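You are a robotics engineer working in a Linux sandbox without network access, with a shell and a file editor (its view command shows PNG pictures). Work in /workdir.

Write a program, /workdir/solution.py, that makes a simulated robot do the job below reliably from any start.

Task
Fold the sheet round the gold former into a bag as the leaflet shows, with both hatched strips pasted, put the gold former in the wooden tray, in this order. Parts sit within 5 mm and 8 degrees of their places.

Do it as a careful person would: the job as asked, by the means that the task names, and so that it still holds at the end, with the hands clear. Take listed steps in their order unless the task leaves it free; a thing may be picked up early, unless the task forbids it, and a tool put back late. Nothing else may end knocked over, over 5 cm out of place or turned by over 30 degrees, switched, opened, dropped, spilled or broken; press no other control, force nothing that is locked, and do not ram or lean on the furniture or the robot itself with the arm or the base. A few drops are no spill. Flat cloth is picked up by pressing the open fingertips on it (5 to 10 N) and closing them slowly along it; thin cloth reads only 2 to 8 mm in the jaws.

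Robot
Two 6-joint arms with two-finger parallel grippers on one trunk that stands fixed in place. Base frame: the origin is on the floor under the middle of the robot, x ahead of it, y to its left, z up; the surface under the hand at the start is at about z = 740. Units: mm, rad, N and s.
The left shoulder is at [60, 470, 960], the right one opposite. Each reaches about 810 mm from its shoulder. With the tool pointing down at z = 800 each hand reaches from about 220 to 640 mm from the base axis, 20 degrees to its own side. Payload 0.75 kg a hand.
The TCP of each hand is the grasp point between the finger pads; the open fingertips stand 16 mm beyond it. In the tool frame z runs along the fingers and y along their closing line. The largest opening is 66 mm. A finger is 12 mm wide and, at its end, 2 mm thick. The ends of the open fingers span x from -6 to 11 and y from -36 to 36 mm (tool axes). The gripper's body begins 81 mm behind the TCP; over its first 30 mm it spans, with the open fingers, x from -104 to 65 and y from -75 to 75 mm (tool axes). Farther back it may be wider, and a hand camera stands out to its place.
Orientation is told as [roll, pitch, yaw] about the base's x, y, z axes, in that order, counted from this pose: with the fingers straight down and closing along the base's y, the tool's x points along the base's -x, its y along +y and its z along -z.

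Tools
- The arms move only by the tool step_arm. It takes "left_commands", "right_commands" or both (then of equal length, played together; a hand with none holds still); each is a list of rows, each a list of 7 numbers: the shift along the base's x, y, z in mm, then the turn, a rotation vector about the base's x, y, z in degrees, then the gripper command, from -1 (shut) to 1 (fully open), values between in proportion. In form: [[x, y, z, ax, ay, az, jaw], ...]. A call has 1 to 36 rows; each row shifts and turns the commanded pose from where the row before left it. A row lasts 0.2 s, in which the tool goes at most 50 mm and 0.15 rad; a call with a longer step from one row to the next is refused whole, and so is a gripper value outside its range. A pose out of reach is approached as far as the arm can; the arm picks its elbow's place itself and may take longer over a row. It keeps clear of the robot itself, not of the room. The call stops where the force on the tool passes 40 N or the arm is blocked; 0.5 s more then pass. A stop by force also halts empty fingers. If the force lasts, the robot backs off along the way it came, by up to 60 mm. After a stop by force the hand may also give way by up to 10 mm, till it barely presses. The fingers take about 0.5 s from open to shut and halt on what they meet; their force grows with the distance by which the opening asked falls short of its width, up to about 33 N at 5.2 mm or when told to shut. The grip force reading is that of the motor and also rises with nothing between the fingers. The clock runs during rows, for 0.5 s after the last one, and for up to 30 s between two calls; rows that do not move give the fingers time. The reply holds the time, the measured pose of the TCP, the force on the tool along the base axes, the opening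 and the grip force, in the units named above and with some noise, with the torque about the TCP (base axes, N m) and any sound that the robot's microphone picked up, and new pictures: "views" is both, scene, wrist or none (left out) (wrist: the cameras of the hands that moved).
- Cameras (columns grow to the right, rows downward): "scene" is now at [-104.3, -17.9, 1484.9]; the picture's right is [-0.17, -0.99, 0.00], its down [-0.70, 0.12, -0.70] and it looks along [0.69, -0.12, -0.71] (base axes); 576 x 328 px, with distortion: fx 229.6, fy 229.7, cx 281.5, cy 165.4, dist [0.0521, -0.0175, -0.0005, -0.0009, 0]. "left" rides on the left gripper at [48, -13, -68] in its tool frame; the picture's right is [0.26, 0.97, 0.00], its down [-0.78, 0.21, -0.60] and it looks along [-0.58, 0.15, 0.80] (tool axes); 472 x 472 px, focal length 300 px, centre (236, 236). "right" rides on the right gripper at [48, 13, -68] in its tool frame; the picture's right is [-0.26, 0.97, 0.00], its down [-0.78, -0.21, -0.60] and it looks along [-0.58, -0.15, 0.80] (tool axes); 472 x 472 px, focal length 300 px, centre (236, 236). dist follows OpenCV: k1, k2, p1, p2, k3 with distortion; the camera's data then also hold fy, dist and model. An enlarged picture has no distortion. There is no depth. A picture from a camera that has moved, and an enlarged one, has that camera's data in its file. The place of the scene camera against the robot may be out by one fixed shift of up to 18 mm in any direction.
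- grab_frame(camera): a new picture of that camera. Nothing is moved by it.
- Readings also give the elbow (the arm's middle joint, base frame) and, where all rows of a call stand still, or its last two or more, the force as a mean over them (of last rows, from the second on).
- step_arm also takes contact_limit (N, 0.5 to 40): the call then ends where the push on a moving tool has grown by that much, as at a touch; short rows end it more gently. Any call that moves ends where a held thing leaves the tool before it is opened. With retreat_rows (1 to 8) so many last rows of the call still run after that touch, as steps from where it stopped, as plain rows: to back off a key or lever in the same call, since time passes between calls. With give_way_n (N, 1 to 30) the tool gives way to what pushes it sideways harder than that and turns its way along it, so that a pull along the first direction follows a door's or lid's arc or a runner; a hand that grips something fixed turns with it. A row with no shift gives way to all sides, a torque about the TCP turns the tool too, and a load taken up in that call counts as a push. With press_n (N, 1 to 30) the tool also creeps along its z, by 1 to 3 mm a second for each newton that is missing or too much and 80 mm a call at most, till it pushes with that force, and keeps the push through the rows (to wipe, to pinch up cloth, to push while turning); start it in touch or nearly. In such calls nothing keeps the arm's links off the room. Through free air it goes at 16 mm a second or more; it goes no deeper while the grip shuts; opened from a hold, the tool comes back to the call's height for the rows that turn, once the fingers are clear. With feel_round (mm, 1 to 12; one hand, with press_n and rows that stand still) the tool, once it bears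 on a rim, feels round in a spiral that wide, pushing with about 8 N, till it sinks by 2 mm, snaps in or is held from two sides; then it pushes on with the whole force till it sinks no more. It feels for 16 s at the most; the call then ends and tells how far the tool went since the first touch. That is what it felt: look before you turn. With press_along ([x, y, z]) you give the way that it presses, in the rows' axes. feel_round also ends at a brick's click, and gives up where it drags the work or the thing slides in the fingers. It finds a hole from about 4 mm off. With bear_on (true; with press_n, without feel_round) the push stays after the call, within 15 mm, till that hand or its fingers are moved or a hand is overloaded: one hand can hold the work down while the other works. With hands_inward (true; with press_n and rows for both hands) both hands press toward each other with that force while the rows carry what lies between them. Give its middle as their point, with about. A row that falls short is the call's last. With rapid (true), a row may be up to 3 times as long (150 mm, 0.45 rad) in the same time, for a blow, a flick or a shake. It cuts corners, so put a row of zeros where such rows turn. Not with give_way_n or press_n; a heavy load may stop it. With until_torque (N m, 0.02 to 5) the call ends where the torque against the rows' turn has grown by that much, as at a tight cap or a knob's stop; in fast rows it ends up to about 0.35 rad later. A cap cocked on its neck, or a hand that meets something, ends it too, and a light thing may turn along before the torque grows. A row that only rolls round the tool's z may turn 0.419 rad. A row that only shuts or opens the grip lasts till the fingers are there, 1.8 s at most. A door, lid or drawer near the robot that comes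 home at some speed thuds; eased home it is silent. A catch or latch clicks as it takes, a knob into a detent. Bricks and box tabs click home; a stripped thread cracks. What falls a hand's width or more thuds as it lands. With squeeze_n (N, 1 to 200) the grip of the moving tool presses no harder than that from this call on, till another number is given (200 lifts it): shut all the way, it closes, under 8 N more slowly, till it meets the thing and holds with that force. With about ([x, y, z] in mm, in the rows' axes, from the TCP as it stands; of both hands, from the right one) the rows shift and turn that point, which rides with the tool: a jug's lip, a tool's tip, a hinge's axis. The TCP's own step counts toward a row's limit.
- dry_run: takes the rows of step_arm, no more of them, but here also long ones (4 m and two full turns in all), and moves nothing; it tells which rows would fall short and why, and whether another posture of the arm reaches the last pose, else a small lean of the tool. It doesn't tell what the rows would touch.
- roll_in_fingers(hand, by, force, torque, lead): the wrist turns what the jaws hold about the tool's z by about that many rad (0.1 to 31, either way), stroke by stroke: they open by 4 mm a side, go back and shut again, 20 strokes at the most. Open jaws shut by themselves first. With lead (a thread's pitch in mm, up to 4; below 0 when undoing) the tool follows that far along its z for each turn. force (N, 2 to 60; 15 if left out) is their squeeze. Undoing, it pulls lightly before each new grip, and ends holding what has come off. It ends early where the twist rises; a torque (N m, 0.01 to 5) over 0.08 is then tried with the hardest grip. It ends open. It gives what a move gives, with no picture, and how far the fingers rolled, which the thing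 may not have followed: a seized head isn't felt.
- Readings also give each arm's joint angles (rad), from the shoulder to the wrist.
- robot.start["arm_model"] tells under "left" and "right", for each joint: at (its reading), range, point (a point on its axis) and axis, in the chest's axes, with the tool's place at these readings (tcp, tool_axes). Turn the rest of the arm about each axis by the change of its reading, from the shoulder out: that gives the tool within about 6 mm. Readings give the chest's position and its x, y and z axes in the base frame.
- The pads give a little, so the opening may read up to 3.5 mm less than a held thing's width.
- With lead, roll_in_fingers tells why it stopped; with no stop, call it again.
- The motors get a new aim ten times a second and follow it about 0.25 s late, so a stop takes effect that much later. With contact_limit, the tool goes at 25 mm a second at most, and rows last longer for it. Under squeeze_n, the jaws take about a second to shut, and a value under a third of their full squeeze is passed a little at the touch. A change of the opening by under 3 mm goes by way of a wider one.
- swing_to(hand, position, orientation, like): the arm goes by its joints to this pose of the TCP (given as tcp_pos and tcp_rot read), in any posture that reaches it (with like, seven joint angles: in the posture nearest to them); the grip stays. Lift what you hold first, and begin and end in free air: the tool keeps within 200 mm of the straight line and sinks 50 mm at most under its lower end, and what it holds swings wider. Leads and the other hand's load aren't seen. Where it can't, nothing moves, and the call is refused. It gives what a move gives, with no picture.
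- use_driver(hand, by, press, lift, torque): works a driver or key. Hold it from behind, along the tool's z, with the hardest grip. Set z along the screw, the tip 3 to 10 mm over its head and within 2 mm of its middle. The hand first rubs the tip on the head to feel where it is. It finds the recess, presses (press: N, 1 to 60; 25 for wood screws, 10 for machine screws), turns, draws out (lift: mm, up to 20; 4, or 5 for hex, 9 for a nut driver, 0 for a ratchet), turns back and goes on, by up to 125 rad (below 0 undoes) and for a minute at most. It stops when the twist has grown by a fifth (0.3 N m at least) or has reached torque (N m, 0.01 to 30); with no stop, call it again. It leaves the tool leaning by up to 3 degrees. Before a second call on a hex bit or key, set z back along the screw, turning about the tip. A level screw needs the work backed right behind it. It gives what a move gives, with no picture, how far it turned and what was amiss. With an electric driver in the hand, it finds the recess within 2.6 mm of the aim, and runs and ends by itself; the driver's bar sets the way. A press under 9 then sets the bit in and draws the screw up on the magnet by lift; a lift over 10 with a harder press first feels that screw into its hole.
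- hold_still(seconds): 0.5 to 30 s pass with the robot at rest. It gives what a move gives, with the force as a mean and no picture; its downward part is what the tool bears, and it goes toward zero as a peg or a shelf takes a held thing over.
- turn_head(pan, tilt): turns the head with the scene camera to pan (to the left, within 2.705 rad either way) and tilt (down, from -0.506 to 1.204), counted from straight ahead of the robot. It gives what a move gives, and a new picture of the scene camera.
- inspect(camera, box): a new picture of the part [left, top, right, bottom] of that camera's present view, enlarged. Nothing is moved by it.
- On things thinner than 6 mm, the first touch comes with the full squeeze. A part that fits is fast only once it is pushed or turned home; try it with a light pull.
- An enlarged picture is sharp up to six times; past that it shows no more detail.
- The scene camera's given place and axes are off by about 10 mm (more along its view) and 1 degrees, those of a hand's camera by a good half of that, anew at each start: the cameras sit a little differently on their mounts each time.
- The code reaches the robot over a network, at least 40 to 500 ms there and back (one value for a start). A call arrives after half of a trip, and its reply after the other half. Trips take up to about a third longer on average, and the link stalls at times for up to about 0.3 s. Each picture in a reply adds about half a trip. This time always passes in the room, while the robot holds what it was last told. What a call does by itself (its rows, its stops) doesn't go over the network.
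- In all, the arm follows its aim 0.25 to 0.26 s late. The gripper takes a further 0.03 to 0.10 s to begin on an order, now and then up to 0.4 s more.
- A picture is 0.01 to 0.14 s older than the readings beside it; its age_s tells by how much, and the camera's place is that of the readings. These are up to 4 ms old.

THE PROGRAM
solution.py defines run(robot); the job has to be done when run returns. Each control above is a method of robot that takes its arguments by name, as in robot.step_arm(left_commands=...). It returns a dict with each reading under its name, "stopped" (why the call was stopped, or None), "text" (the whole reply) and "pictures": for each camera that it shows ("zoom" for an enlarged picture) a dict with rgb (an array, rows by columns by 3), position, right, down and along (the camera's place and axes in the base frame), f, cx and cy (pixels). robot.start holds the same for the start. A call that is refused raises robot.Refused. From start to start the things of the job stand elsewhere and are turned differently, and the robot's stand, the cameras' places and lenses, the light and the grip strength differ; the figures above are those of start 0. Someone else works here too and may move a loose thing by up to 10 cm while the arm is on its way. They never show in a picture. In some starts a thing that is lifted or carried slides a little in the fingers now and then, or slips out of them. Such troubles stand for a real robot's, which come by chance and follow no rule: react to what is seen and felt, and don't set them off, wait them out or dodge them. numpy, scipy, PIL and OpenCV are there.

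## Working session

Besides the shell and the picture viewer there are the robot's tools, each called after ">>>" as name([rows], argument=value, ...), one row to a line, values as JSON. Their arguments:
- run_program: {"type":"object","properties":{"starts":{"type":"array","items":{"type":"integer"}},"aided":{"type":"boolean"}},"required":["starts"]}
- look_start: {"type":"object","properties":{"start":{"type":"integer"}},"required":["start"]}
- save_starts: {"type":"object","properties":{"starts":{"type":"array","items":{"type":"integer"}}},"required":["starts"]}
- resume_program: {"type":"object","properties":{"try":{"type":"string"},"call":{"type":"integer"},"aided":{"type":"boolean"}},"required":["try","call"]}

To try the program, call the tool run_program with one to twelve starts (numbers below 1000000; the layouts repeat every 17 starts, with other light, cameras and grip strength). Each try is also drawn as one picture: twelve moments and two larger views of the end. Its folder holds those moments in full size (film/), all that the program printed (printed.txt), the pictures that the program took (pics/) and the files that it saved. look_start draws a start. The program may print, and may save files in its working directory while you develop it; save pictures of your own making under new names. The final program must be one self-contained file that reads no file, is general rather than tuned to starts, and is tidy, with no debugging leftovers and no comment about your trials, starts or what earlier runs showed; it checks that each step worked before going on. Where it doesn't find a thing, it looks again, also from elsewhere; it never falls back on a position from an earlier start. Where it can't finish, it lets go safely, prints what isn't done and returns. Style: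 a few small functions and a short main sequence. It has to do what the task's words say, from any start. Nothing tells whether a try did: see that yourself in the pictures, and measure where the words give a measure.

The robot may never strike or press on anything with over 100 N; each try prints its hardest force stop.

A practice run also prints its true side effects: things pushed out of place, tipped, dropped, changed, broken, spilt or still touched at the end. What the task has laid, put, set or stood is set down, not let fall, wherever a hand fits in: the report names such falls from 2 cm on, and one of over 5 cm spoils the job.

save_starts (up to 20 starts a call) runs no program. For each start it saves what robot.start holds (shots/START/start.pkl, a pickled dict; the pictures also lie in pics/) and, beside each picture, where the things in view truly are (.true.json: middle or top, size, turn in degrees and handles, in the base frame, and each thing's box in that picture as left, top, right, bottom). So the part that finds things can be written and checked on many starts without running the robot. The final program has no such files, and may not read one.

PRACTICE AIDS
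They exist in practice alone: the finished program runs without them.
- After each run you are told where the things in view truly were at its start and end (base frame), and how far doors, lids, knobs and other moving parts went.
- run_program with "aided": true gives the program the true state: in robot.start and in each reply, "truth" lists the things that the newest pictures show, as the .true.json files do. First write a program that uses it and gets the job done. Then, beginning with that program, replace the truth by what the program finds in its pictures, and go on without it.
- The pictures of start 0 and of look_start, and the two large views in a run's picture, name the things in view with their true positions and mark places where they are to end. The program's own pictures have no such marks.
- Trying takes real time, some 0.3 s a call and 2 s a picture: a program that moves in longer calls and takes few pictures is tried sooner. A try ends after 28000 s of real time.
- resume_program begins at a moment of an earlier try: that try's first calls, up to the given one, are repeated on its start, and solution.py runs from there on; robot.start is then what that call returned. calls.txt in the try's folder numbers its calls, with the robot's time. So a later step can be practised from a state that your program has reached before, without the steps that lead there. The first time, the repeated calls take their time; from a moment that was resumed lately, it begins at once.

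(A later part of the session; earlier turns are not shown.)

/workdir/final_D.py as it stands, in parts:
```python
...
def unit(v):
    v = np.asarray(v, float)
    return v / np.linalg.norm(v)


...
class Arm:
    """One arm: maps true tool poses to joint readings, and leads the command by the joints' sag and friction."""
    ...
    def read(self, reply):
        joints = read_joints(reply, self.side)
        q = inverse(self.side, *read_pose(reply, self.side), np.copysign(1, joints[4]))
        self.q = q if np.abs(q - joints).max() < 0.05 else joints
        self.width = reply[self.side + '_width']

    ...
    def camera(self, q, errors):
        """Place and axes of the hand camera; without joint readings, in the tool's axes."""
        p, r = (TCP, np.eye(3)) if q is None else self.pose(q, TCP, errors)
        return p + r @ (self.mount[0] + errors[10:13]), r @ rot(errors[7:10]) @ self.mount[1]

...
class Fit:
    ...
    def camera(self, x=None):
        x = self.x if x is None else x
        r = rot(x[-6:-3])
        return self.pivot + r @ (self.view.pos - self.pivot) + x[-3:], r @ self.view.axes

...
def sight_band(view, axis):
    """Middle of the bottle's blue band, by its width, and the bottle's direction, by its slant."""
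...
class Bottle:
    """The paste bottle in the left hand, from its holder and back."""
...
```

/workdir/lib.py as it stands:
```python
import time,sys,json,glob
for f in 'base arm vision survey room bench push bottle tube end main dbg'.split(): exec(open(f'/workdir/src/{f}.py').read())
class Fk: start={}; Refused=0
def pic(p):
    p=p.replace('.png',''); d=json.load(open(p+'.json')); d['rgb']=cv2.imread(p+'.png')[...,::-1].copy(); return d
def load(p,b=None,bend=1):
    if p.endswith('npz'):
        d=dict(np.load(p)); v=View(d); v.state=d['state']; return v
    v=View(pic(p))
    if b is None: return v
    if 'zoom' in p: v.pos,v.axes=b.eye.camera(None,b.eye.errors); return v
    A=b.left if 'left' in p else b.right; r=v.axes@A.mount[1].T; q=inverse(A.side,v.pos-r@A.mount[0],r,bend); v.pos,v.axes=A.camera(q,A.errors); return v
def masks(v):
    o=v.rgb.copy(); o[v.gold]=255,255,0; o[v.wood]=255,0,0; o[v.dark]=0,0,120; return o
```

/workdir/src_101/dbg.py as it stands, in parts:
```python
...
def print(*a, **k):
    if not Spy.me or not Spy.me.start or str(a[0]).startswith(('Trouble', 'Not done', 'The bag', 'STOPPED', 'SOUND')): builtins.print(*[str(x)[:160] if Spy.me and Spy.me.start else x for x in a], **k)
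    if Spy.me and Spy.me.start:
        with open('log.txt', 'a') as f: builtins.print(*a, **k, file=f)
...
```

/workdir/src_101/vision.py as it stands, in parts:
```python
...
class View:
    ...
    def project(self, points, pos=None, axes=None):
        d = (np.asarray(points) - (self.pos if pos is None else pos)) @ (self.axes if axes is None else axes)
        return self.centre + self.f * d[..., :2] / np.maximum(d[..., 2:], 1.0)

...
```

```bash
cd /workdir && cat src/bench.py src/arm.py
```

```text
# ---------------------------------------------------------------- the robot at its table

PLACE = np.array([10, 10, 0.1])
ALL_YAWS = np.radians(np.arange(-180, 180, 5))


class Bench:
    """Arms, scene camera and what is known of the things on the table."""

    def __init__(self, robot):
        self.robot, self.rig, self.room = robot, Rig(robot), Room()
        self.left, self.right = self.arms = self.rig.left, self.rig.right
        self.move, self.grip = self.rig.move, self.rig.grip
        self.work = FLAT.copy()
        for arm in self.arms:
            self.rig.set_posture(arm, self.rest(1))
        self.eye = Eye(robot)
        self.survey = self.brace = None

    def at(self, *point):
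        """A point given in the sheet's axes."""
        return WORK.place(self.work, point)

    def toward(self, *direction):
        return rz(self.work[YAW]) @ direction

    @staticmethod
    def rest(bend):
        return np.array([0, -0.3, 1.8, 0, 1.3 if bend > 0 else -0.5, 0])

    def gap(self, arm, q):
        """Distance of a hand from everything, the other hand and the level of the work's top included."""
        other = self.right if arm is self.left else self.left
        points = carried(arm.pose(q, TCP), hand_points(OPEN))
        return min(self.room.hand_gap(arm, q, OPEN), points[:, 2].min() - WORK.corners(self.work)[:, 2].max(),
                   cdist(points, carried(other.pose(point=TCP), hand_points(other.jaw))).min() - 15)

    def travel(self, arm, goal, margin=25.0, **options):
        """Takes the arm through free air to a posture, over the things on the table where need be."""
        arm.push = np.zeros(3)
        if goal[4] * arm.aim[4] < 0:
            self.park(arm)
            self.rig.set_posture(arm, self.rest(goal[4]))
        out, down = self.way_up(arm, arm.aim, margin), self.way_up(arm, goal, margin)[::-1]
        wanted = min(margin, self.gap(arm, out[-1]) - 3, self.gap(arm, down[0]) - 3)
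        routes = [[]] + [[raised(arm, out[-1], h), raised(arm, down[0], h)] for h in (1050, 1130, 1240)]
        routes.append([routes[-1][0], self.rest(goal[4]), routes[-1][1]])
        lacks = [max(wanted - min(self.gap(arm, q) for q in swing(out[-1], *route, down[0])), 0) for route in routes]
        if min(lacks): print('   lacks', np.array(lacks), wanted)  # DBG
        if min(lacks) > margin / 2:
            raise Trouble(f'no clear way for the {arm.side} arm')
        return self.rig.play({arm: swing(*out, *routes[np.argmin(lacks)], *down)}, **options)

    def way_up(self, arm, q, margin):
        """Postures that take the hand up from q, edging away from what is near, until it is in the clear."""
        way, (p, r) = [q], arm.pose(q)
        steps = np.array([[0, 0, 20], [8, 0, 20], [0, 8, 20], [-8, 0, 20], [0, -8, 20]])
        while len(way) < 10 and self.gap(arm, way[-1]) < margin + 15:
            higher = arm.solve(p + steps, r, bend=np.sign(q[4]))
            near = np.flatnonzero(np.abs(higher - way[-1]).max(1) < 1)
            if not len(near):
                break
            k = near[np.minimum(self.room.hand_gap(arm, higher[near], OPEN), 15).argmax()]
            way.append(higher[k])
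            p = p + steps[k]
        return way

    def park(self, *arms):
        for arm in arms or self.arms:
            if np.abs(arm.aim - self.rest(arm.aim[4])).max() > 0.1:
                self.travel(arm, self.rest(arm.aim[4]))

    def choose(self, arm, ways, bends=(1, -1)):
        """Room, number and wrist bend of the best of some ways: roomy enough, early in the list, bent as the arm is."""
        options = [(self.room.rate(arm, way, bend)[-1], k, bend) for k, way in enumerate(ways) for bend in bends]
        return max(options, key=lambda o: min(o[0], 15) - o[1] / len(ways) + 1.5 * o[2] * np.sign(arm.aim[4]))

    def approach(self, arm, ways, bends=(1, -1)):
        """Picks one of several ways, takes the hand to its first pose and returns its number."""
        room, k, bend = self.choose(arm, ways, bends)
        if room < -8:
            raise Trouble(f'no room for the {arm.side} hand')
        arm.jaw = ways[k].jaw
        self.travel(arm, arm.solve(ways[k].places[0], ways[k].turns[0], ways[k].point, bend))
        return k

    def follow(self, arm, way, **options):
        return self.move(arm, *way.poses(), point=way.point, **options)

    def lift(self, arm, *shift):
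        """Ends a push and draws the hand away by a shift in the sheet's axes."""
        arm.push, (p, r) = np.zeros(3), arm.pose(arm.aim)
        self.move(arm, (p + self.toward(*shift), r))

    def hand_view(self, arm, on_tool=False):
        """A new picture of a hand's camera, placed in the base frame or in the tool's axes."""
        view = View(self.robot.grab_frame(camera=arm.side)['pictures'][arm.side])
        view.pos, view.axes = arm.camera(None if on_tool else arm.q, arm.errors)
        return view

    def lookouts(self, state):
        """Views of a thing's last place and of the whole table by the scene camera, then by each hand that is free."""
        if state[X] > 0:
            yield self.eye.look(frame(state)[0], 700), None
        for width in (1350, 900):
            yield self.eye.look(np.array([410, 90, TABLE]), width), None
        for arm in self.arms:
            for turn in (0.3, 0.9) if arm.jaw or arm.width < 10 else ():
                self.travel(arm, np.array([turn, 0, 1.45, 0, 2, 0]))
                view = self.hand_view(arm)
                self.park(arm)
                yield view, arm

    def search(self, name, model, state, yaws=ALL_YAWS, width=560, rough=None):
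        """Finds a thing anywhere on the table, by a rough model first if one is given. Returns the fit."""
        spread = np.r_[PLACE * [1, 1, len(yaws) > 1], np.zeros(len(state) - 3)]
        for view, arm in self.lookouts(state):
            score, guess = locate(view, rough or model, yaws)
            print('   search', name, round(score, 2), guess[:3] * [1, 1, 57.3], end='')  # DBG
            if score > 0.35:
                guess = np.r_[guess, state[3:]]
                close = self.eye.look(frame(guess)[0] + 30 * Z, width)
                for v in (close, view) if arm else (close,):
                    fit = Fit(v, model, guess, spread).refine((16, 8), (COLOUR,)).refine((10, 5, 3))
                    print(' fit', round(fit.share, 2), fit.count, fit.state[:3] * [1, 1, 57.3]); show(fit, name)  # DBG
                    if fit.share > (0.35 if v is close else 0.55):
                        return fit
        raise Trouble(f'the {name} is not to be seen')

    def find_holder(self):
        self.room.holder = self.search('holder', HOLDER, self.room.holder, [0], 400).state

    def find_tray(self):
        self.room.tray = self.search('tray', TRAY, self.room.tray, ALL_YAWS[18:54]).state

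    def find_work(self):
        fit = self.search('sheet', WORK, self.work, rough=wrapped_former() if self.work[R_BACK] > 1 else FORMER)
        self.work = fit.state
        return fit

    def confirm(self, model, state, within=5):
        """Makes sure, with the hands on the spot, that a thing still lies where it was found."""
        view = self.eye.look(model.corners(state).mean(0), 560)
        fit = Fit(view, model, state, np.r_[0.06 * within * PLACE, np.zeros(len(state) - 3)]).refine((within, 3))
        print('   confirm', round(fit.share, 2), fit.count, (fit.state - state)[:3] * [1, 1, 57.3])  # DBG
        if fit.share < 0.35 or np.abs(model.corners(fit.state) - model.corners(state)).max() > within:
            show(fit, 'moved')  # DBG
            raise Trouble('a thing is not where it was expected')
        return fit

    def hands_in(self, view):
        """The part of a view that the hands may cover."""
        return np.any([silhouette(view, carried(a.pose(point=TCP), hand_points(a.width))) for a in self.arms], 0)

    def confirm_tray(self):
        """Hand and former hide most of its edges; but no table may show where it should be, and no wood beside it."""
        view = self.eye.look(frame(self.room.tray)[0], 560)
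        shape = paint(view, TRAY, self.room.tray)
        inside = cv2.erode(shape, np.ones((7, 7))) == WOOD
        beside = cv2.dilate(shape, np.ones((51, 51))) > cv2.dilate(shape, np.ones((9, 9)))
        bare = (view.yellow < 0.13) & (view.light > -0.2)
        amiss = (inside & bare | beside & view.wood) & ~self.hands_in(view)
        print('   tray amiss', amiss.sum() / inside.sum())  # DBG
        if amiss.sum() > 0.08 * inside.sum():
            raise Trouble('the tray has been moved')

    def viewpoints(self, arm, count):
        """Postures, as unlike as can be, from which the hand camera sees the work."""
        target, dice = self.at(0, 0, 35), np.random.default_rng(0)
        aside, tilt, roll, far = dice.uniform([-50, 0, -95, 190], [50, 60, 95, 320], (500, 4)).T
        r = hand(arm.bearing(target) + aside, tilt, roll)
        q = arm.solve(target - r @ arm.mount[1] @ unit([0, -0.3, 1]) * far[:, None], r, arm.mount[0], 1)
        options = np.array([o for o in q[leeway(q) > 0.15] if self.gap(arm, o) > 45])
        if not len(options):
            return []
        chosen = [options.mean(0)]
        for _ in range(count):
            apart = np.linalg.norm((options[:, None] - chosen) * [2, 2, 2, 1, 1.5, 0.7], axis=2).min(1)
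            chosen.append(options[apart.argmax()])
        return sorted(chosen[1:], key=lambda o: o[3] - 0.5 * o[5])

    def calibrate(self, arm, count):
        """Shows the flat work to the scene camera and then, from so many postures, to a hand's camera."""
        view = self.find_work().view
        self.survey.new_station(self.work, 5 * PLACE)
        self.survey.add(self.eye, None, sight_work(view, self.work, 0.02, 15))
        pictures, good, arm.jaw = [], 0, OPEN
        for q in self.viewpoints(arm, count):
            pictures.append(self.travel(arm, q, margin=42, views='wrist')['pictures'][arm.side])
            view = View(pictures[-1])
            view.pos, view.axes = arm.camera(arm.q, arm.errors)
            self.work[:3] = self.survey.station
            fit = sight_work(view, self.work, 0.06, 10, arm.pose()[0])
            print(round(fit.share, 2), fit.x[-3:], end=' ')  # DBG
            if fit.share > 0.55:
                self.survey.add(arm, arm.q, fit)
                good += 1
        self.park(arm)
        if good < 0.6 * count:
            raise Trouble(f'the {arm.side} camera does not make out the sheet')
        fit = sight_fingers(arm, pictures)
        print('fingers', round(fit.share, 2))  # DBG
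        if fit.share > 0.6:
            self.survey.add(arm, None, fit)
        self.work[:3] = self.survey.station
        self.confirm(WORK, self.work)


# ---------------------------------------------------------------- the arms

TCP, TIP = np.zeros(3), np.array([0.0, 0.0, 16.0])
SAG = np.array([0, 3.4, 2.0, 11, 4, 0]) * 1e-3
FRICTION = np.array([3.0, 10.0, 7.5, 3.0, 4.2, 4.2]) * 1e-3
LOAD_FRICTION = np.array([0, 1.45, 0, 0, 0, 0]) * 1e-3
SOFTNESS = np.array([4, 3.85, 4, 11, 12, 40]) * 1e-3


def swing(*postures):
    """Joint path through postures, straight in the joints."""
    path = []
    for q0, q1 in zip(postures, postures[1:]):
        n = int(np.ceil(max(np.linalg.norm((q1 - q0) * [14, 14, 10, 7.5, 7.5, 7]), 1)))
        path += [q0 + (q1 - q0) * k / n for k in range(1, n + 1)]
    return path


class Arm:
    """One arm: maps true tool poses to joint readings, and leads the command by the joints' sag and friction."""

    def __init__(self, side, reply):
        self.side = side
        self.errors = np.zeros(18)  # joint zeros, flex under load, turn and shift of the camera and of the shoulder
        self.sent = read_pose(reply, side)
        self.read(reply)
        self.aim = self.q
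        self.jaw = self.width
        self.push = np.zeros(3)  # the force (N) that the fingertips are to put on what they touch
        view, (p, r) = View(reply['pictures'][side]), self.sent
        self.mount = (view.pos - p) @ r, r.T @ view.axes
        self.sense = np.zeros(6)  # the way that each joint last went
        self.lag = np.zeros(12)  # bias and extra friction of the joints, learned as the arm moves
        self.doubt = np.diag(np.r_[[0.003] * 6, 0.25 * FRICTION] ** 2)

    def read(self, reply):
        joints = read_joints(reply, self.side)
        q = inverse(self.side, *read_pose(reply, self.side), np.copysign(1, joints[4]))
        self.q = q if np.abs(q - joints).max() < 0.05 else joints
        self.width = reply[self.side + '_width']
        self.force = np.array(reply[self.side + '_wrist_force'], float)  # DBG

    def slip(self, q, errors):
        return errors[:6] + errors[6] * gravity(self.side, q)

    def stand(self, errors):
        """Shift and tilt that take the whole arm from where it is said to be mounted to where it is."""
        tilt = rot([*errors[13:15], 0])
        return SHOULDER[self.side] - tilt @ SHOULDER[self.side] + errors[15:], tilt

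    def pose(self, q=None, point=TIP, errors=None):
        q, errors = self.q if q is None else q, self.errors if errors is None else errors
        (p, r), (shift, tilt) = forward(self.side, q + self.slip(q, errors)), self.stand(errors)
        return shift + (p + r @ point) @ tilt.T, tilt @ r

    def camera(self, q, errors):
        """Place and axes of the hand camera; without joint readings, in the tool's axes."""
        p, r = (TCP, np.eye(3)) if q is None else self.pose(q, TCP, errors)
        return p + r @ (self.mount[0] + errors[10:13]), r @ rot(errors[7:10]) @ self.mount[1]

    def bearing(self, place):
        d = place[..., :2] - SHOULDER[self.side][:2]
        return np.degrees(np.arctan2(d[..., 1], d[..., 0]))

    def solve(self, p, r, point=TIP, bend=None):
        """Joint readings that truly put this point of the tool at p; NaN where the arm has no leeway."""
        shift, tilt = self.stand(self.errors)
        q = inverse(self.side, (p - r @ point - shift) @ tilt, tilt.T @ r, bend or np.sign(self.aim[4]))
        q = wrap(q - self.slip(q, self.errors))
        return np.where(leeway(q)[..., None] > 0, q, np.nan)

    def line(self, *poses, point=TIP, step=8.0, turn=0.09):
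        """Joint path through (place, orientation) pairs on straight lines."""
        path, (p0, r0) = [], self.pose(self.aim, point)
        for p1, r1 in poses:
            spin = rotvec(r1 @ r0.T)
            n = int(np.ceil(max(np.linalg.norm(p1 - p0) / step, np.linalg.norm(spin) / turn, 1)))
            path += [self.solve(p0 + (p1 - p0) * k / n, rot(spin * k / n) @ r0, point) for k in range(1, n + 1)]
            p0, r0 = p1, r1
        if not np.abs(np.diff([self.aim] + path, axis=0)).max() < 1.0:
            raise Trouble(f'the {self.side} arm does not reach {np.round(p0)}')
        return path

    def rows(self, path, ease):
        """Rows that lead each joint by its friction. With ease the lead is dropped at the end, so nothing creeps on."""
        rows, held, sense = [], self.aim.copy(), np.zeros(6)
        for q in path + path[-1:] * 2:
            going = np.abs(q - held) > 0.12 * FRICTION
            sense[going], held[going] = np.sign(q - held)[going], q[going]
            rows += self.rows_to(q, sense)
        self.aim, self.sense = path[-1], sense
        return rows + (self.rows_to(self.aim, 0) if ease else [])

    def rows_to(self, q, sense):
        load, (at, axes) = gravity(self.side, q), joint_axes(self.side, q)
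        lead = sense * (FRICTION + LOAD_FRICTION * np.abs(load) + self.lag[6:]) - SAG * load - self.lag[:6]
        p, r = forward(self.side, q + lead + SOFTNESS * (np.cross(axes, at[5] - at) @ self.push) / 1000)
        shift, spin = p - self.sent[0], rotvec(r @ self.sent[1].T)
        n = int(max(np.linalg.norm(shift) / 49, np.linalg.norm(spin) / 0.147)) + 1
        self.sent = p, r
        return [[*(shift / n).tolist(), *np.degrees(spin / n).tolist(), self.jaw_command()]] * n

    def jaw_command(self):
        return float(np.clip(self.jaw / 33 - 1, -1, 1))

    def learn(self, before):
        """Kalman update of the lag model from where a free move came to rest."""
        travel = np.abs(self.q - before)
        moved = (self.sense != 0) & (travel > 0.003)
        h = np.hstack([np.eye(6), -np.diag(self.sense)])[moved]
        fresh = 0.35 + min(1.0, 2 * travel.max())
        self.doubt += np.diag((fresh * np.r_[[0.0015] * 6, 0.05 * FRICTION]) ** 2)
        gain = self.doubt @ h.T @ np.linalg.inv(h @ self.doubt @ h.T + 0.001 ** 2 * np.eye(len(h)))
        self.lag += gain @ np.clip(self.q - self.aim, -0.01, 0.01)[moved]
        self.lag = np.clip(self.lag, np.r_[[-0.015] * 6, -0.5 * FRICTION], np.r_[[0.015] * 6, FRICTION])
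        self.doubt -= gain @ h @ self.doubt


class Rig:
    """Both arms and the calls that move them."""

    def __init__(self, robot):
        self.robot = robot
        self.left, self.right = Arm('left', robot.start), Arm('right', robot.start)

    def set_posture(self, arm, q):
        """Lets the robot take a posture by its joints; the commanded pose is then known exactly."""
        p, r = forward(arm.side, q)
        arm.read(self.robot.swing_to(hand=arm.side, position=p.tolist(), like=np.insert(q, 2, 0).tolist(),
                                     orientation=Rotation.from_matrix(r @ DOWN).as_euler('xyz').tolist()))
        arm.sent, arm.aim = (p, r), arm.q

    def play(self, paths, free=True, ease=True, **options):
        """Runs joint paths, given by arm, together. free says that they end touching nothing."""
        before = {arm: arm.q for arm in paths}
        rows = {arm: arm.rows(path, ease) for arm, path in paths.items()}
        count = max(map(len, rows.values()))
        for r in rows.values():
            r += [[0.0] * 6 + r[-1][6:]] * (count - len(r))
        for part in np.array_split(np.arange(count), (count + 35) // 36):
            commands = {arm.side + '_commands': [r[k] for k in part] for arm, r in rows.items()}
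            reply = self.robot.step_arm(**commands, **options)
            self.left.read(reply)
            self.right.read(reply)
            if reply['stopped']:
                for arm in paths:
                    arm.sent, arm.aim = read_pose(reply, arm.side), arm.q
                raise Trouble(reply['stopped'])
        for arm in paths:
            if np.abs(arm.q - arm.aim).max() > 0.2:
                self.set_posture(arm, arm.q)
                raise Trouble(f'the {arm.side} arm left its path')
            if free:
                arm.learn(before[arm])
                arm.aim = arm.q
        return reply

    def move(self, arm, *poses, point=TIP, step=8.0, turn=0.09, within=None, **options):
        """Moves on straight lines; with within, corrects the end until the point is that near (mm)."""
        reply = self.play({arm: arm.line(*poses, point=point, step=step, turn=turn)}, **options)
        for _ in range(2 if within else 0):
            if np.linalg.norm(arm.pose(point=point)[0] - poses[-1][0]) > within:
                reply = self.play({arm: arm.line(poses[-1], point=point)}, **options)
        return reply

    def grip(self, arm, opening, **options):
        arm.jaw = opening
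        arm.read(self.robot.step_arm(**{arm.side + '_commands': [[0.0] * 6 + [arm.jaw_command()]] * 5}, **options))
        return arm.width


def hand(heading, tilt, roll=0.0):
    """Tool orientation (degrees): the fingers lean from straight down toward heading, rolled about their own axis."""
    return rz(np.radians(heading)) @ ry(-np.radians(tilt)) @ rz(np.radians(roll)) @ DOWN
```

```bash
cd /workdir; cat > /tmp/a.py <<'E'
exec(open('lib.py').read())
import pickle
np.set_printoptions(precision=1,suppress=True)
st=pickle.load(open('shots/0/start.pkl','rb'))
A=Arm('left',st)
ax=unit(Bottle.NOZZLE)
print('nominal',Bottle.NOZZLE,ax*57)
for n in (104,106,108,244,246,247):
    v=load(f'runs/101_start234/pics/{n:03d}_left.png'); v.pos,v.axes=A.camera(None,A.errors)
    band,axis=sight_band(v,ax)
    b2,a2=sight_band(v,axis)
    print(n,band,axis*57,np.degrees(np.arctan2(axis[0],axis[2])).round(1),np.linalg.norm(np.cross(band,axis)).round(1),band@axis,'|',b2,np.degrees(np.arctan2(a2[0],a2[2])).round(1))
E
python /tmp/a.py; grep -l "nozzle" runs/*/log.txt | while read f; do python - "$f" <<'E'
import sys,re,numpy as np
L=[l for l in open(sys.argv[1]) if l.startswith('   nozzle')]
prev=None
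for l in L:
    m=re.findall(r'\[([^\]]*)\]',l)
    try: n=np.array(m[0].split(),float); a=np.array(m[1].split(),float)
    except: continue
    if prev is not None and np.linalg.norm(n-prev[0])>8: print(sys.argv[1],prev[0],prev[1],'->',n,a)
    prev=n,a
E
done | head -60
```

```text
nominal [43.   0.  74.5] [28.5  0.  49.4]
104 [ -0.7  -3.4 -27.2] [28.9  0.  49.2] 30.4 13.6 -23.856347242152733 | [ -0.7  -3.4 -27.2] 30.4
106 [  0.7  -3.  -27.6] [29.4 -0.3 48.8] 31.1 15.2 -23.245368514607 | [  0.7  -3.  -27.6] 31.1
108 [  1.   -3.3 -27.9] [29.2 -0.6 48.9] 30.9 15.6 -23.42720773226752 | [  1.   -3.3 -27.9] 30.9
244 [  0.6  -2.7 -25.5] [29.8 -0.5 48.6] 31.6 14.2 -21.379963741929856 | [  0.6  -2.7 -25.5] 31.6
246 [ 24.5  -3.5 -13. ] [27.3 -4.  49.9] 28.7 27.9 0.6217725232204417 | [ 24.5  -3.5 -13. ] 28.7
247 [ 24.5  -3.5 -12.5] [27.9 -4.4 49.5] 29.4 27.7 1.44993494674279 | [ 24.5  -3.5 -12.4] 29.4
runs/073_start26/log.txt [53.3 -0.2 69.7] [31.2 -0.3 47.7] -> [67.8 -2.8 86. ] [32.8 -1.6 46.6]
runs/073_start26/log.txt [69.8 -2.2 84.3] [34.1 -1.3 45.6] -> [46.3  8.2 62.1] [22.7  6.2 51.9]
runs/073_start26/log.txt [46.5  4.  62.8] [22.1  3.4 52.4] -> [55.2 -1.4 68.4] [31.5 -0.9 47.5]
runs/073_start26/log.txt [55.2 -1.4 68.4] [31.5 -0.9 47.5] -> [84.6 -6.4 96.7] [35.8 -3.5 44.2]
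runs/074_start26/log.txt [39.2 -1.  79. ] [31.5 -0.7 47.5] -> [55.4 -3.2 95. ] [33.4 -1.9 46.2]
runs/074_start26/log.txt [69.2 -2.4 77. ] [42.9 -1.  37.5] -> [38.8 -1.  77.7] [31.3 -0.7 47.6]
runs/074_start26/log.txt [39.7 -1.  78.2] [31.5 -0.7 47.5] -> [ 68.   -6.6 107. ] [34.5 -3.6 45.3]
runs/074_start26/log.txt [ 66.6 -16.6  65.5] [ 44.1 -10.5  34.6] -> [58.9 -9.9 63.4] [42.6 -6.9 37.2]
runs/074_start26/log.txt [58.9 -9.9 63.4] [42.6 -6.9 37.2] -> [51.2 -3.2 57.4] [42.  -2.6 38.5]
runs/074_start26/log.txt [51.2 -3.2 57.4] [42.  -2.6 38.5] -> [38.8 -2.  54.9] [34.6 -1.7 45.3]
runs/074_start26/log.txt [38.8 -2.  54.9] [34.6 -1.7 45.3] -> [25.3 -0.7 50.8] [23.5  0.2 51.9]
runs/075_start26/log.txt [44.3 -2.3 74.9] [30.9 -1.2 47.9] -> [59.3 -3.6 89.9] [32.9 -2.  46.5]
runs/075_start26/log.txt [61.7 -2.9 88.5] [34.7 -1.7 45.2] -> [44.5 -2.4 73.9] [30.6 -1.3 48. ]
runs/075_start26/log.txt [46.4 -2.9 72.9] [31.1 -1.5 47.8] -> [ 77.2  -5.9 103. ] [35.3 -3.2 44.7]
runs/075_start26/log.txt [108.6  -3.5  48.8] [53.3 -1.4 20.2] -> [47.1 -0.2 70.4] [30.1 -0.3 48.4]
runs/075_start26/log.txt [48.8 -0.8 71.7] [30.2 -0.6 48.3] -> [68.9 -1.6 94.1] [32.1 -1.  47.1]
runs/075_start26/log.txt [70.5 -1.7 92.8] [33.1 -1.1 46.4] -> [47.2 -0.6 72. ] [29.9 -0.4 48.5]
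```

```bash
cd /workdir && cat > /tmp/a.py <<'E'
exec(open('lib.py').read())
import pickle
np.set_printoptions(precision=1,suppress=True)
st=pickle.load(open('shots/0/start.pkl','rb'))
A=Arm('left',st)
ax=unit(Bottle.NOZZLE)
out=[]
for n in (244,246):
    v=load(f'runs/101_start234/pics/{n:03d}_left.png'); v.pos,v.axes=A.camera(None,A.errors)
    band,axis=sight_band(v,ax)
    im=(255*(v.rgb/255.)**0.6).astype(np.uint8); im=cv2.resize(im,None,fx=1.6,fy=1.6)
    e1=unit(np.cross(axis,[0,1,0])); e2=np.cross(axis,e1); t=np.linspace(0,6.28,60)
    for h in (-30,-3,3,40,69):
        P=band+h*axis+19.2*(np.cos(t)[:,None]*e1+np.sin(t)[:,None]*e2)
        for p in v.project(P): cv2.circle(im,tuple((1.6*p).astype(int).tolist()),1,(255,0,0),-1)
    for p in v.project(np.array([[0,19,0],[0,-19,0],[0,19,16],[0,-19,16.]])): cv2.circle(im,tuple((1.6*p).astype(int).tolist()),3,(0,255,0),-1)
    m=cv2.resize(v.blue.astype(np.uint8),None,fx=1.6,fy=1.6); c=cv2.findContours(m,cv2.RETR_LIST,cv2.CHAIN_APPROX_NONE)[0]; cv2.drawContours(im,c,-1,(255,255,0),1)
    out.append(im)
cv2.imwrite('/tmp/m.png',np.hstack(out)[...,::-1])
E
python /tmp/a.py; sed -n 1,400p src/vision.py
```

```text
# ---------------------------------------------------------------- pictures

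def pale_colour(image):
    """The usual colour of table and paper in a picture. Overexposed pixels tell of its brightness only."""
    top, low = image.max(2), image.min(2)
    pale = (top - low < 0.35 * top) & (top > 0.45 * np.percentile(top, 95))
    sound = pale & (top < 250)
    if sound.sum() < 200:
        return np.full(3, max(np.percentile(top, 70), 150))
    return np.median(image[sound], axis=0) * np.median(low[pale]) / np.median(low[sound])


class View:
    """An undistorted picture with its camera's place and the colour measures that the fits use."""

    def __init__(self, picture):
        self.rgb = np.asarray(picture['rgb'])
        self.pos = np.array(picture['position'], float)
        axes = np.array([picture['right'], picture['down'], picture['along']], float).T
        self.axes = rot(rotvec(axes))
        self.f, self.centre = float(picture['f']), np.array([picture['cx'], picture['cy']]) - 0.5
        im = cv2.GaussianBlur(self.rgb.astype(np.float32), (0, 0), 0.8)
        r, g, b = np.moveaxis(im / pale_colour(im).astype(np.float32), 2, 0)
        self.light = np.log((r + g + b) / 3 + 0.25)
        self.yellow = ((r + g) / 2 - b) / ((r + g) / 2 + 0.08)
        self.tint = (r + g) / 2 - b
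        self.hue = (r - g) / np.maximum(r - b, 0.02)
        self.blank = im.min(2) > 250
        self.blue = b - r > 0.35 * (b + 0.08)
        self.dark = (np.maximum(r, b) < 0.42) & (self.yellow < 0.25)
        self.gold = (self.yellow > 0.33) & (self.hue < 0.38)
        self.wood = (self.yellow > 0.17) & (self.hue > 0.44) & (self.hue < 0.8) & ~self.dark

    def project(self, points, pos=None, axes=None):
        d = (np.asarray(points) - (self.pos if pos is None else pos)) @ (self.axes if axes is None else axes)
        return self.centre + self.f * d[..., :2] / np.maximum(d[..., 2:], 1.0)

    def ray(self, pixel):
        d = (np.asarray(pixel, float) - self.centre) / self.f
        return np.concatenate([d, np.ones(d.shape[:-1] + (1,))], -1) @ self.axes.T

    def on_level(self, pixel, z):
        d = self.ray(pixel)
        return self.pos + d * (z - self.pos[2]) / d[..., 2:]

    def inside(self, pixel, margin=2):
        h, w = self.light.shape
        return ((pixel > margin) & (pixel < [w - 1 - margin, h - 1 - margin])).all(-1)

    def sample(self, image, pixel):
        pixel = np.atleast_2d(np.asarray(pixel, np.float32))
        grid = np.clip(pixel.reshape(pixel.shape[0], -1, 2), -9, 9999)
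        out = cv2.remap(image.astype(np.float32), grid, None, cv2.INTER_LINEAR, borderMode=cv2.BORDER_REPLICATE)
        return out.reshape(pixel.shape[:-1])


WHITE, GOLD, WOOD = range(3)
COLOUR, PAPER, LINE, FOLD = range(4)  # kinds of edges


def find_edges(view, pixel, normal, kind, reach):
    """For each model point, up to three offsets along its normal at which the picture has an edge of its kind.

    Also tells at which of the points an edge could show at all, being neither behind a hand nor overexposed.
    """
    steps = np.arange(-reach - 4, reach + 5)
    grid = pixel[:, None] + steps[None, :, None] * normal[:, None]
    light, tint = view.sample(view.light, grid), view.sample(view.tint, grid)
    blocked = (view.sample(view.dark, grid) > 0.5) | ~view.inside(grid, 0)

    def at(a, k):
        return a[:, 4 + k:a.shape[1] - 4 + k]
    dims = (at(light, -1) - at(light, 1) + at(light, -2) - at(light, 2)) / 2
    pales = (at(tint, -1) - at(tint, 1) + at(tint, -2) - at(tint, 2)) / 2
    ridge = np.minimum(at(light, -2) + at(light, -3), at(light, 2) + at(light, 3)) / 2 - at(light, 0)
    score = np.choose(kind[:, None], [pales / 0.07, np.maximum(dims - pales, -0.6 * dims) / 0.035,
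                                      ridge / 0.025, np.abs(dims) / 0.04])
    covered = np.any([at(blocked, k) for k in range(-4, 5)], 0)
    peak = (score[:, 1:-1] > score[:, :-2]) & (score[:, 1:-1] >= score[:, 2:]) & ~covered[:, 1:-1]
    height = np.where(peak, score[:, 1:-1], 0)
    best = np.argsort(-height, 1)[:, :3]
    a, b, c = (np.take_along_axis(score, best + k, 1) for k in range(3))
    offset = best + 1 - reach + np.clip(0.5 * (a - c) / np.minimum(a - 2 * b + c, -1e-6), -0.5, 0.5)
    height = np.take_along_axis(height, best, 1)
    offset[(height < 1) | (height < 0.4 * height[:, :1])] = np.nan
    outshone = (view.sample(view.blank, grid[:, reach + 2:reach + 7]) > 0.5).all(1) & (kind != COLOUR)
    return offset, ~covered[:, reach] & ~outshone


def hidden(points, eye, polygons):
    """Which points lie behind one of the flat convex polygons, seen from the eye."""
    ray = points - eye
    length = np.linalg.norm(ray, axis=1)
    out = np.zeros(len(points), bool)
    for p in polygons:
        n = np.cross(p[1] - p[0], p[2] - p[1])
        t = ((p[0] - eye) @ n) / (ray @ n + 1e-9)
        inward = np.cross(n, np.roll(p, -1, 0) - p)
        within = ((eye + t[:, None] * ray) @ inward.T > (p * inward).sum(1)).all(1)
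        out |= within & (t > 0) & ((1 - t) * length > 0.6)
    return out


def fill(image, pixels, value):
    return cv2.fillConvexPoly(image, cv2.convexHull(np.round(pixels).astype(np.int32)), value)


def silhouette(view, body):
    return fill(np.zeros(view.light.shape, np.uint8), view.project(body), 1) > 0


def paint(view, model, state, *camera):
    """The colours that a model would show in a view."""
    image = np.zeros(view.light.shape, np.uint8)
    for body, colour in model.layers(model.corners(state), view.pos):
        fill(image, view.project(body, *camera), colour)
    return image


class Fit:
    """Lays a wire model on the edges of one picture.

    The unknowns are the model's state and six numbers that correct the camera (turn about a pivot, shift).
    spread is their prior standard deviation; a zero keeps one fixed.
    """

    def __init__(self, view, model, state, spread, turn=0.0, shift=0.0, pivot=None):
        self.view, self.model = view, model
        self.prior = np.r_[state, np.zeros(6)]
        self.x = self.prior.copy()
        self.spread = np.r_[np.broadcast_to(spread, len(state)), [turn] * 3, [shift] * 3]
        self.free = np.flatnonzero(self.spread)
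        self.pivot = view.pos if pivot is None else pivot
        self.share, self.count = 0.0, 0
        self.information = np.zeros((len(self.x), len(self.x)))

    @property
    def state(self):
        return self.x[:-6].copy()

    def camera(self, x=None):
        x = self.x if x is None else x
        r = rot(x[-6:-3])
        return self.pivot + r @ (self.view.pos - self.pivot) + x[-3:], r @ self.view.axes

    def samples(self, kinds):
        """Points along the visible edges, as weights on the model's corners, with pixel, outward normal and kind."""
        view, (pos, axes) = self.view, self.camera()
        corners = self.model.corners(self.state)
        weights, ahead, middle, kind = [], [], [], []
        for i, j, k, inner in self.model.edges(corners, pos):
            if k in kinds:
                size = view.f / max(np.linalg.norm((corners[i] + corners[j]) / 2 - pos), 80)
                n = int(np.clip(np.linalg.norm(corners[j] - corners[i]) * size / 6, 1, 40))
                w = np.zeros((n, len(corners)))
                w[:, j] = (np.arange(n) + 0.7) / (n + 0.4)
                w[:, i] = 1 - w[:, j]
                weights.append(w)
                ahead += [unit(corners[j] - corners[i])] * n
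                middle += [inner] * n
                kind += [k] * n
        weights = np.vstack(weights)
        points = weights @ corners
        pixel = view.project(points, pos, axes)
        normal = (view.project(points + ahead, pos, axes) - pixel)[:, ::-1] * [1, -1]
        normal /= np.linalg.norm(normal, axis=1, keepdims=True) + 1e-9
        inward = view.project(0.98 * points + 0.02 * np.array(middle), pos, axes) - pixel
        normal *= np.where((normal * inward).sum(1) > 0, -1, 1)[:, None]
        seen = view.inside(pixel) & ((points - pos) @ axes[:, 2] > 25)
        seen &= ~hidden(points, pos, self.model.faces(corners))
        return weights[seen], pixel[seen], normal[seen], np.array(kind)[seen]

    def centre_on(self, mask, bodies, reach):
        """Shifts the camera so that the image of these convex bodies covers the mask best."""
        view, (pos, axes) = self.view, self.camera()
        shape = np.zeros(np.array(mask.shape) // 4 + 2 * (reach // 4), np.float32)
        for body in bodies:
            fill(shape, view.project(body, pos, axes) / 4 + reach // 4, 1.0)
        votes = np.where(mask, 1, np.where(view.dark, 0, -1)).astype(np.float32)
        votes = cv2.resize(votes, (mask.shape[1] // 4, mask.shape[0] // 4), interpolation=cv2.INTER_AREA)
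        score = cv2.matchTemplate(shape, votes, cv2.TM_CCORR)
        offsets = np.abs(np.arange(len(score)) - reach // 4)
        best = cv2.minMaxLoc(score - 0.2 * (offsets + offsets[:, None]))[3]
        shift = 4 * (np.array(best) - reach // 4)
        depth = (np.vstack(bodies).mean(0) - pos) @ axes[:, 2]
        self.x[-3:] += axes[:, :2] @ shift * depth / view.f
        return self

    def refine(self, reaches, kinds=(COLOUR, PAPER, LINE, FOLD)):
        for reach in reaches:
            weights, pixel, normal, kind = self.samples(kinds)
            if len(pixel) < 6:
                self.share, self.count = 0.0, 0
                break
            offsets, clear = find_edges(self.view, pixel, normal, kind, reach)

            def moved(x):
                now = self.view.project(weights @ self.model.corners(x[:-6]), *self.camera(x))
                return ((now - pixel) * normal).sum(1)
            steps = np.diag(self.spread)[self.free]
            slope = np.array([moved(self.x + 0.01 * s) * 100 for s in steps]).reshape(len(steps), len(pixel)).T
            pull = (self.prior - self.x)[self.free] / self.spread[self.free]
            d = np.zeros(len(steps))
            for scale in np.geomspace(reach, max(1.0, reach / 5), 6):
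                miss = np.nan_to_num(offsets - (slope @ d)[:, None], nan=1e3)
                miss = miss[np.arange(len(miss)), np.abs(miss).argmin(1)]
                w = 1 / (1 + (miss / scale) ** 2) ** 2 / (4 + scale ** 2)
                normal_matrix = slope.T @ (slope * w[:, None])
                d += np.linalg.solve(normal_matrix + np.eye(len(d)), slope.T @ (w * miss) + pull - d)
            self.x += d @ steps
            self.count = int((np.abs(miss) < self.model.SLACK).sum())
            self.share = self.count / max(clear.sum(), 1)
            self.information[np.ix_(self.free, self.free)] = normal_matrix / np.outer(*[self.spread[self.free]] * 2)
        return self

    def scan(self, k, values):
        """The value of one unknown at which the edges that it moves and the gold that it hides fit best."""
        view, support = self.view, []
        votes = np.where(view.dark, 0, np.clip((view.yellow - 0.25) / 0.15, -1, 1))
        for value in values:
            self.x[k] = value
            moving = (self.model.corners(self.state + (np.arange(len(self.state)) == k))
                      != self.model.corners(self.state)).any(1)
            weights, pixel, normal, kind = self.samples((PAPER,))
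            offsets, clear = find_edges(view, pixel, normal, kind, 5)
            hit = np.exp(-0.5 * (np.nan_to_num(offsets, nan=9) / 2) ** 2).max(1)
            gold = paint(view, self.model, self.state, *self.camera()) == GOLD
            support.append((hit - 0.4)[(weights @ moving > 0.25) & clear].sum() + votes[gold].sum() / 40)
        self.x[k] = self.prior[k] = values[np.argmax(support)]
        print('   scan', k, (support - max(support)).round().astype(int))  # DBG
        return self.x[k]


# ---------------------------------------------------------------- the sheet and the former

# State of the work: the sheet's place, the former's place on it, and the nine crease angles.
(X, Y, YAW, FORMER_U, FORMER_V, FORMER_YAW, L_SIDE, L_BACK, L_TUCK, L_POINT,
 R_SIDE, R_BACK, R_TUCK, R_POINT, BOTTOM) = range(15)
FLAT = np.r_[np.zeros(6), np.radians([11.4, 6.4, 0, 0, 11.4, 6.4, 0, 0, 20])]
BOX_FACES = [(0, 1, 3, 2), (4, 6, 7, 5), (0, 4, 5, 1), (2, 3, 7, 6), (0, 2, 6, 4), (1, 5, 7, 3)]


def box(us, vs, zs):
    return np.array([[u, v, z] for u in us for v in vs for z in zs], float)


def outline(corners, faces, eye):
    """The edges of a convex body that border its image."""
    sides = set()
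    for face in faces:
        p = corners[list(face)]
        if np.cross(p[1] - p[0], p[2] - p[1]) @ (eye - p[0]) > 0:
            sides ^= {tuple(sorted(e)) for e in zip(face, face[1:] + face[:1])}
    return sides


BLOCK, HANDLE = box((-77.3, 92.7), (-49, 49), (1, 49)), box((92.7, 144.7), (-14, 14), (11, 39))


def back_to_front(parts, eye):
    return sorted(parts, key=lambda part: -np.linalg.norm(part[0].mean(0) - eye))


class Work:
    """Wire model of sheet and former. Sheet axes: u toward the handle, v to its left, z up from the table."""
    SLACK = 1.5  # pixels by which an edge may miss and still count

    @staticmethod
    def place(state, points):
        return np.asarray(points, float) @ rz(state[YAW]).T + [state[X], state[Y], TABLE]

    @staticmethod
    def wing(state, sign):
        """Root, outward direction and inner normal of the side flap and of the back flap on one side."""
        k = L_SIDE if sign > 0 else R_SIDE
        root, out = np.array([0, sign * 50.0, 0.5]), []
        for angle in (state[k], state[k] + state[k + 1]):
            along = np.array([0, sign * np.cos(angle), np.sin(angle)])
            out.append((root, along, np.array([0, -sign * np.sin(angle), np.cos(angle)])))
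            root = root + along * (50.0 if sign > 0 else 51.3)
        return out

    @staticmethod
    def bottom(state, a, v=0.0):
        return np.array([-81.4 - a * np.cos(state[BOTTOM]), v, 0.5 + a * np.sin(state[BOTTOM])])

    def corners(self, state):
        former = np.vstack([BLOCK, HANDLE]) @ rz(state[FORMER_YAW]).T + [state[FORMER_U], state[FORMER_V], 0]
        p = [[-81.4, -50, 0.5], [81.5, -50, 0.5], [81.5, 50, 0.5], [-81.4, 50, 0.5]]
        p += [self.bottom(state, a, v) for a, v in ((0, 49), (48, 32), (48, -32), (0, -49))]
        for sign, k in ((1, L_TUCK), (-1, R_TUCK)):
            (r1, a1, n1), (r2, a2, n2) = self.wing(state, sign)
            p += [r1 - 78.6 * U, r2 - 78.6 * U, r2 + 81.5 * U, r1 + 81.5 * U]
            p += [r2 - 77 * U, r2 + 61.3 * a2 - 77 * U, r2 + 61.3 * a2 + 81.5 * U, r2 + 81.5 * U]
            d = 30 * (n1 * np.sin(state[k]) - U * np.cos(state[k])) - 78.6 * U
            p += [r1 + 1.5 * a1 - 78.6 * U, r1 + 13 * a1 + d, r2 - 13 * a1 + d, r2 - 1.5 * a1 - 78.6 * U]
            d = 34 * (n2 * np.sin(state[k + 1]) - U * np.cos(state[k + 1])) - 80 * U
            p += [r2 + a2 - 80 * U, r2 + 18.5 * a2 + d, r2 + 48.5 * a2 + d, r2 + 49 * a2 - 80 * U]
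        p += [r2 + b * a2 + a * U + 0.5 * n2 for a, b in ((-70.5, 42.5), (-70.5, 58.8), (76, 58.8), (76, 42.5))]
        p += [self.bottom(state, a, v) + 0.5 * Z for a, v in ((22.3, 30.2), (40.3, 30.2), (40.3, -30.2), (22.3, -30.2))]
        return self.place(state, np.vstack([former, p]))

    def faces(self, corners):
        solids = [corners[k + np.array(f)] for k in (0, 8) for f in BOX_FACES]
        return solids + list(corners[16:56].reshape(-1, 4, 3))

    @staticmethod
    def panels(corners, eye):
        """Middle and inner normal of each panel, and how squarely its inner side faces the eye."""
        panels = corners[16:].reshape(-1, 4, 3)
        middle = panels.mean(1)
        normal = np.cross(panels[:, 1] - panels[:, 0], panels[:, 2] - panels[:, 1])
        normal *= (np.array([1, 1, -1, -1, -1, -1, 1, 1, 1, 1, 1, 1]) / np.linalg.norm(normal, axis=1))[:, None]
        return middle, normal, ((eye - middle) * normal).sum(1) / np.linalg.norm(eye - middle, axis=1)

    def layers(self, corners, eye):
        """The convex parts with their colours, from back to front."""
        outer = corners[16:].reshape(-1, 4, 3)[self.panels(corners, eye)[2] < 0]
        return back_to_front([(corners[:8], GOLD), (corners[8:16], WOOD)], eye) + [(panel, WHITE) for panel in outer]

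    def edges(self, corners, eye):
        out = [(i, j, COLOUR, corners[:8].mean(0)) for i, j in outline(corners, BOX_FACES, eye)]
        middle, normal, facing = self.panels(corners, eye)
        for k, cut in enumerate(((), (0, 1, 2)) + ((2,), (1, 2), (0, 1, 2), (0, 1, 2)) * 2):
            out += [(16 + 4 * k + e, 17 + 4 * k + e, PAPER, middle[k]) for e in cut]
        for k, parent in ((1, 0), (3, 2), (4, 2), (5, 3), (7, 6), (8, 6), (9, 7)):
            if facing[k] * facing[parent] < 0:
                kind = PAPER
            else:
                kind = LINE if normal[k] @ normal[parent] > 0.9 else FOLD
            out.append((16 + 4 * k, 19 + 4 * k, kind, middle[k]))
        for k in (10, 11):
            if facing[k] > 0.3:
                out += [(16 + 4 * k + e, 16 + 4 * k + (e + 1) % 4, LINE, middle[k]) for e in range(4)]
        return out


WORK = Work()


class Solids:
    """Wire model of a thing made of convex bodies (points, faces, colour), to be found by the colour of the first.

    Its state is x, y and yaw; level is the height of its origin.
    """
    SLACK = 2.2

    def __init__(self, *bodies, level=TABLE):
        self.points = np.vstack([body[0] for body in bodies])
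        self.level, self.bodies, self.colour, first = level, [], bodies[0][2], 0
        for points, faces, colour in bodies:
            faces = [tuple(first + k for k in face) for face in faces]
            self.bodies.append((slice(first, first + len(points)), faces, colour))
            first += len(points)

    def corners(self, state):
        return self.points @ rz(state[2]).T + [state[0], state[1], self.level]

    def faces(self, corners):
        return [corners[list(f)] for _, faces, colour in self.bodies if colour != self.colour for f in faces]

    def layers(self, corners, eye):
        return back_to_front([(corners[part], colour) for part, _, colour in self.bodies], eye)

    def edges(self, corners, eye):
        return [(i, j, COLOUR, corners[part].mean(0)) for part, faces, colour in self.bodies if colour == self.colour
                for i, j in outline(corners, faces, eye)]


def cylinder(radius, low, high, colour, n=24):
    a = 2 * np.pi * np.arange(n) / n
    points = np.array([[radius * np.cos(t), radius * np.sin(t), z] for z in (low, high) for t in a])
    walls = [(k, (k + 1) % n, n + (k + 1) % n, n + k) for k in range(n)]
    return points, walls + [tuple(range(n - 1, -1, -1)), tuple(range(n, 2 * n))], colour


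def wrapped_former(mouth=81.5):
    """The former, covered by paper up to the mouth."""
    return Solids((box((mouth, 92.7), (-49, 49), (1, 49)), BOX_FACES, GOLD), (HANDLE, BOX_FACES, WOOD),
                  (box((-80, mouth), (-50, 50), (0, 50)), BOX_FACES, WHITE))


FINGER = np.array([[x[k], y[k], (-30, 16.1)[k]] for x in ((-18, -1.9), (17.6, 8.2))
                   for y in ((37.7, 33.4), (55, 35.2)) for k in (0, 1)])
FINGERS = Solids((FINGER, BOX_FACES, None), (FINGER[[2, 3, 0, 1, 6, 7, 4, 5]] * [1, -1, 1], BOX_FACES, None), level=0)
FORMER = Solids((BLOCK, BOX_FACES, GOLD), (HANDLE, BOX_FACES, WOOD))
TRAY = Solids((box((-144, 144), (-74, 74), (0, 20)), BOX_FACES, WOOD))
HOLDER = Solids(cylinder(40, 0, 7, WOOD), cylinder(29, 7, 74, WOOD), cylinder(19, 74, 144, WHITE))
```

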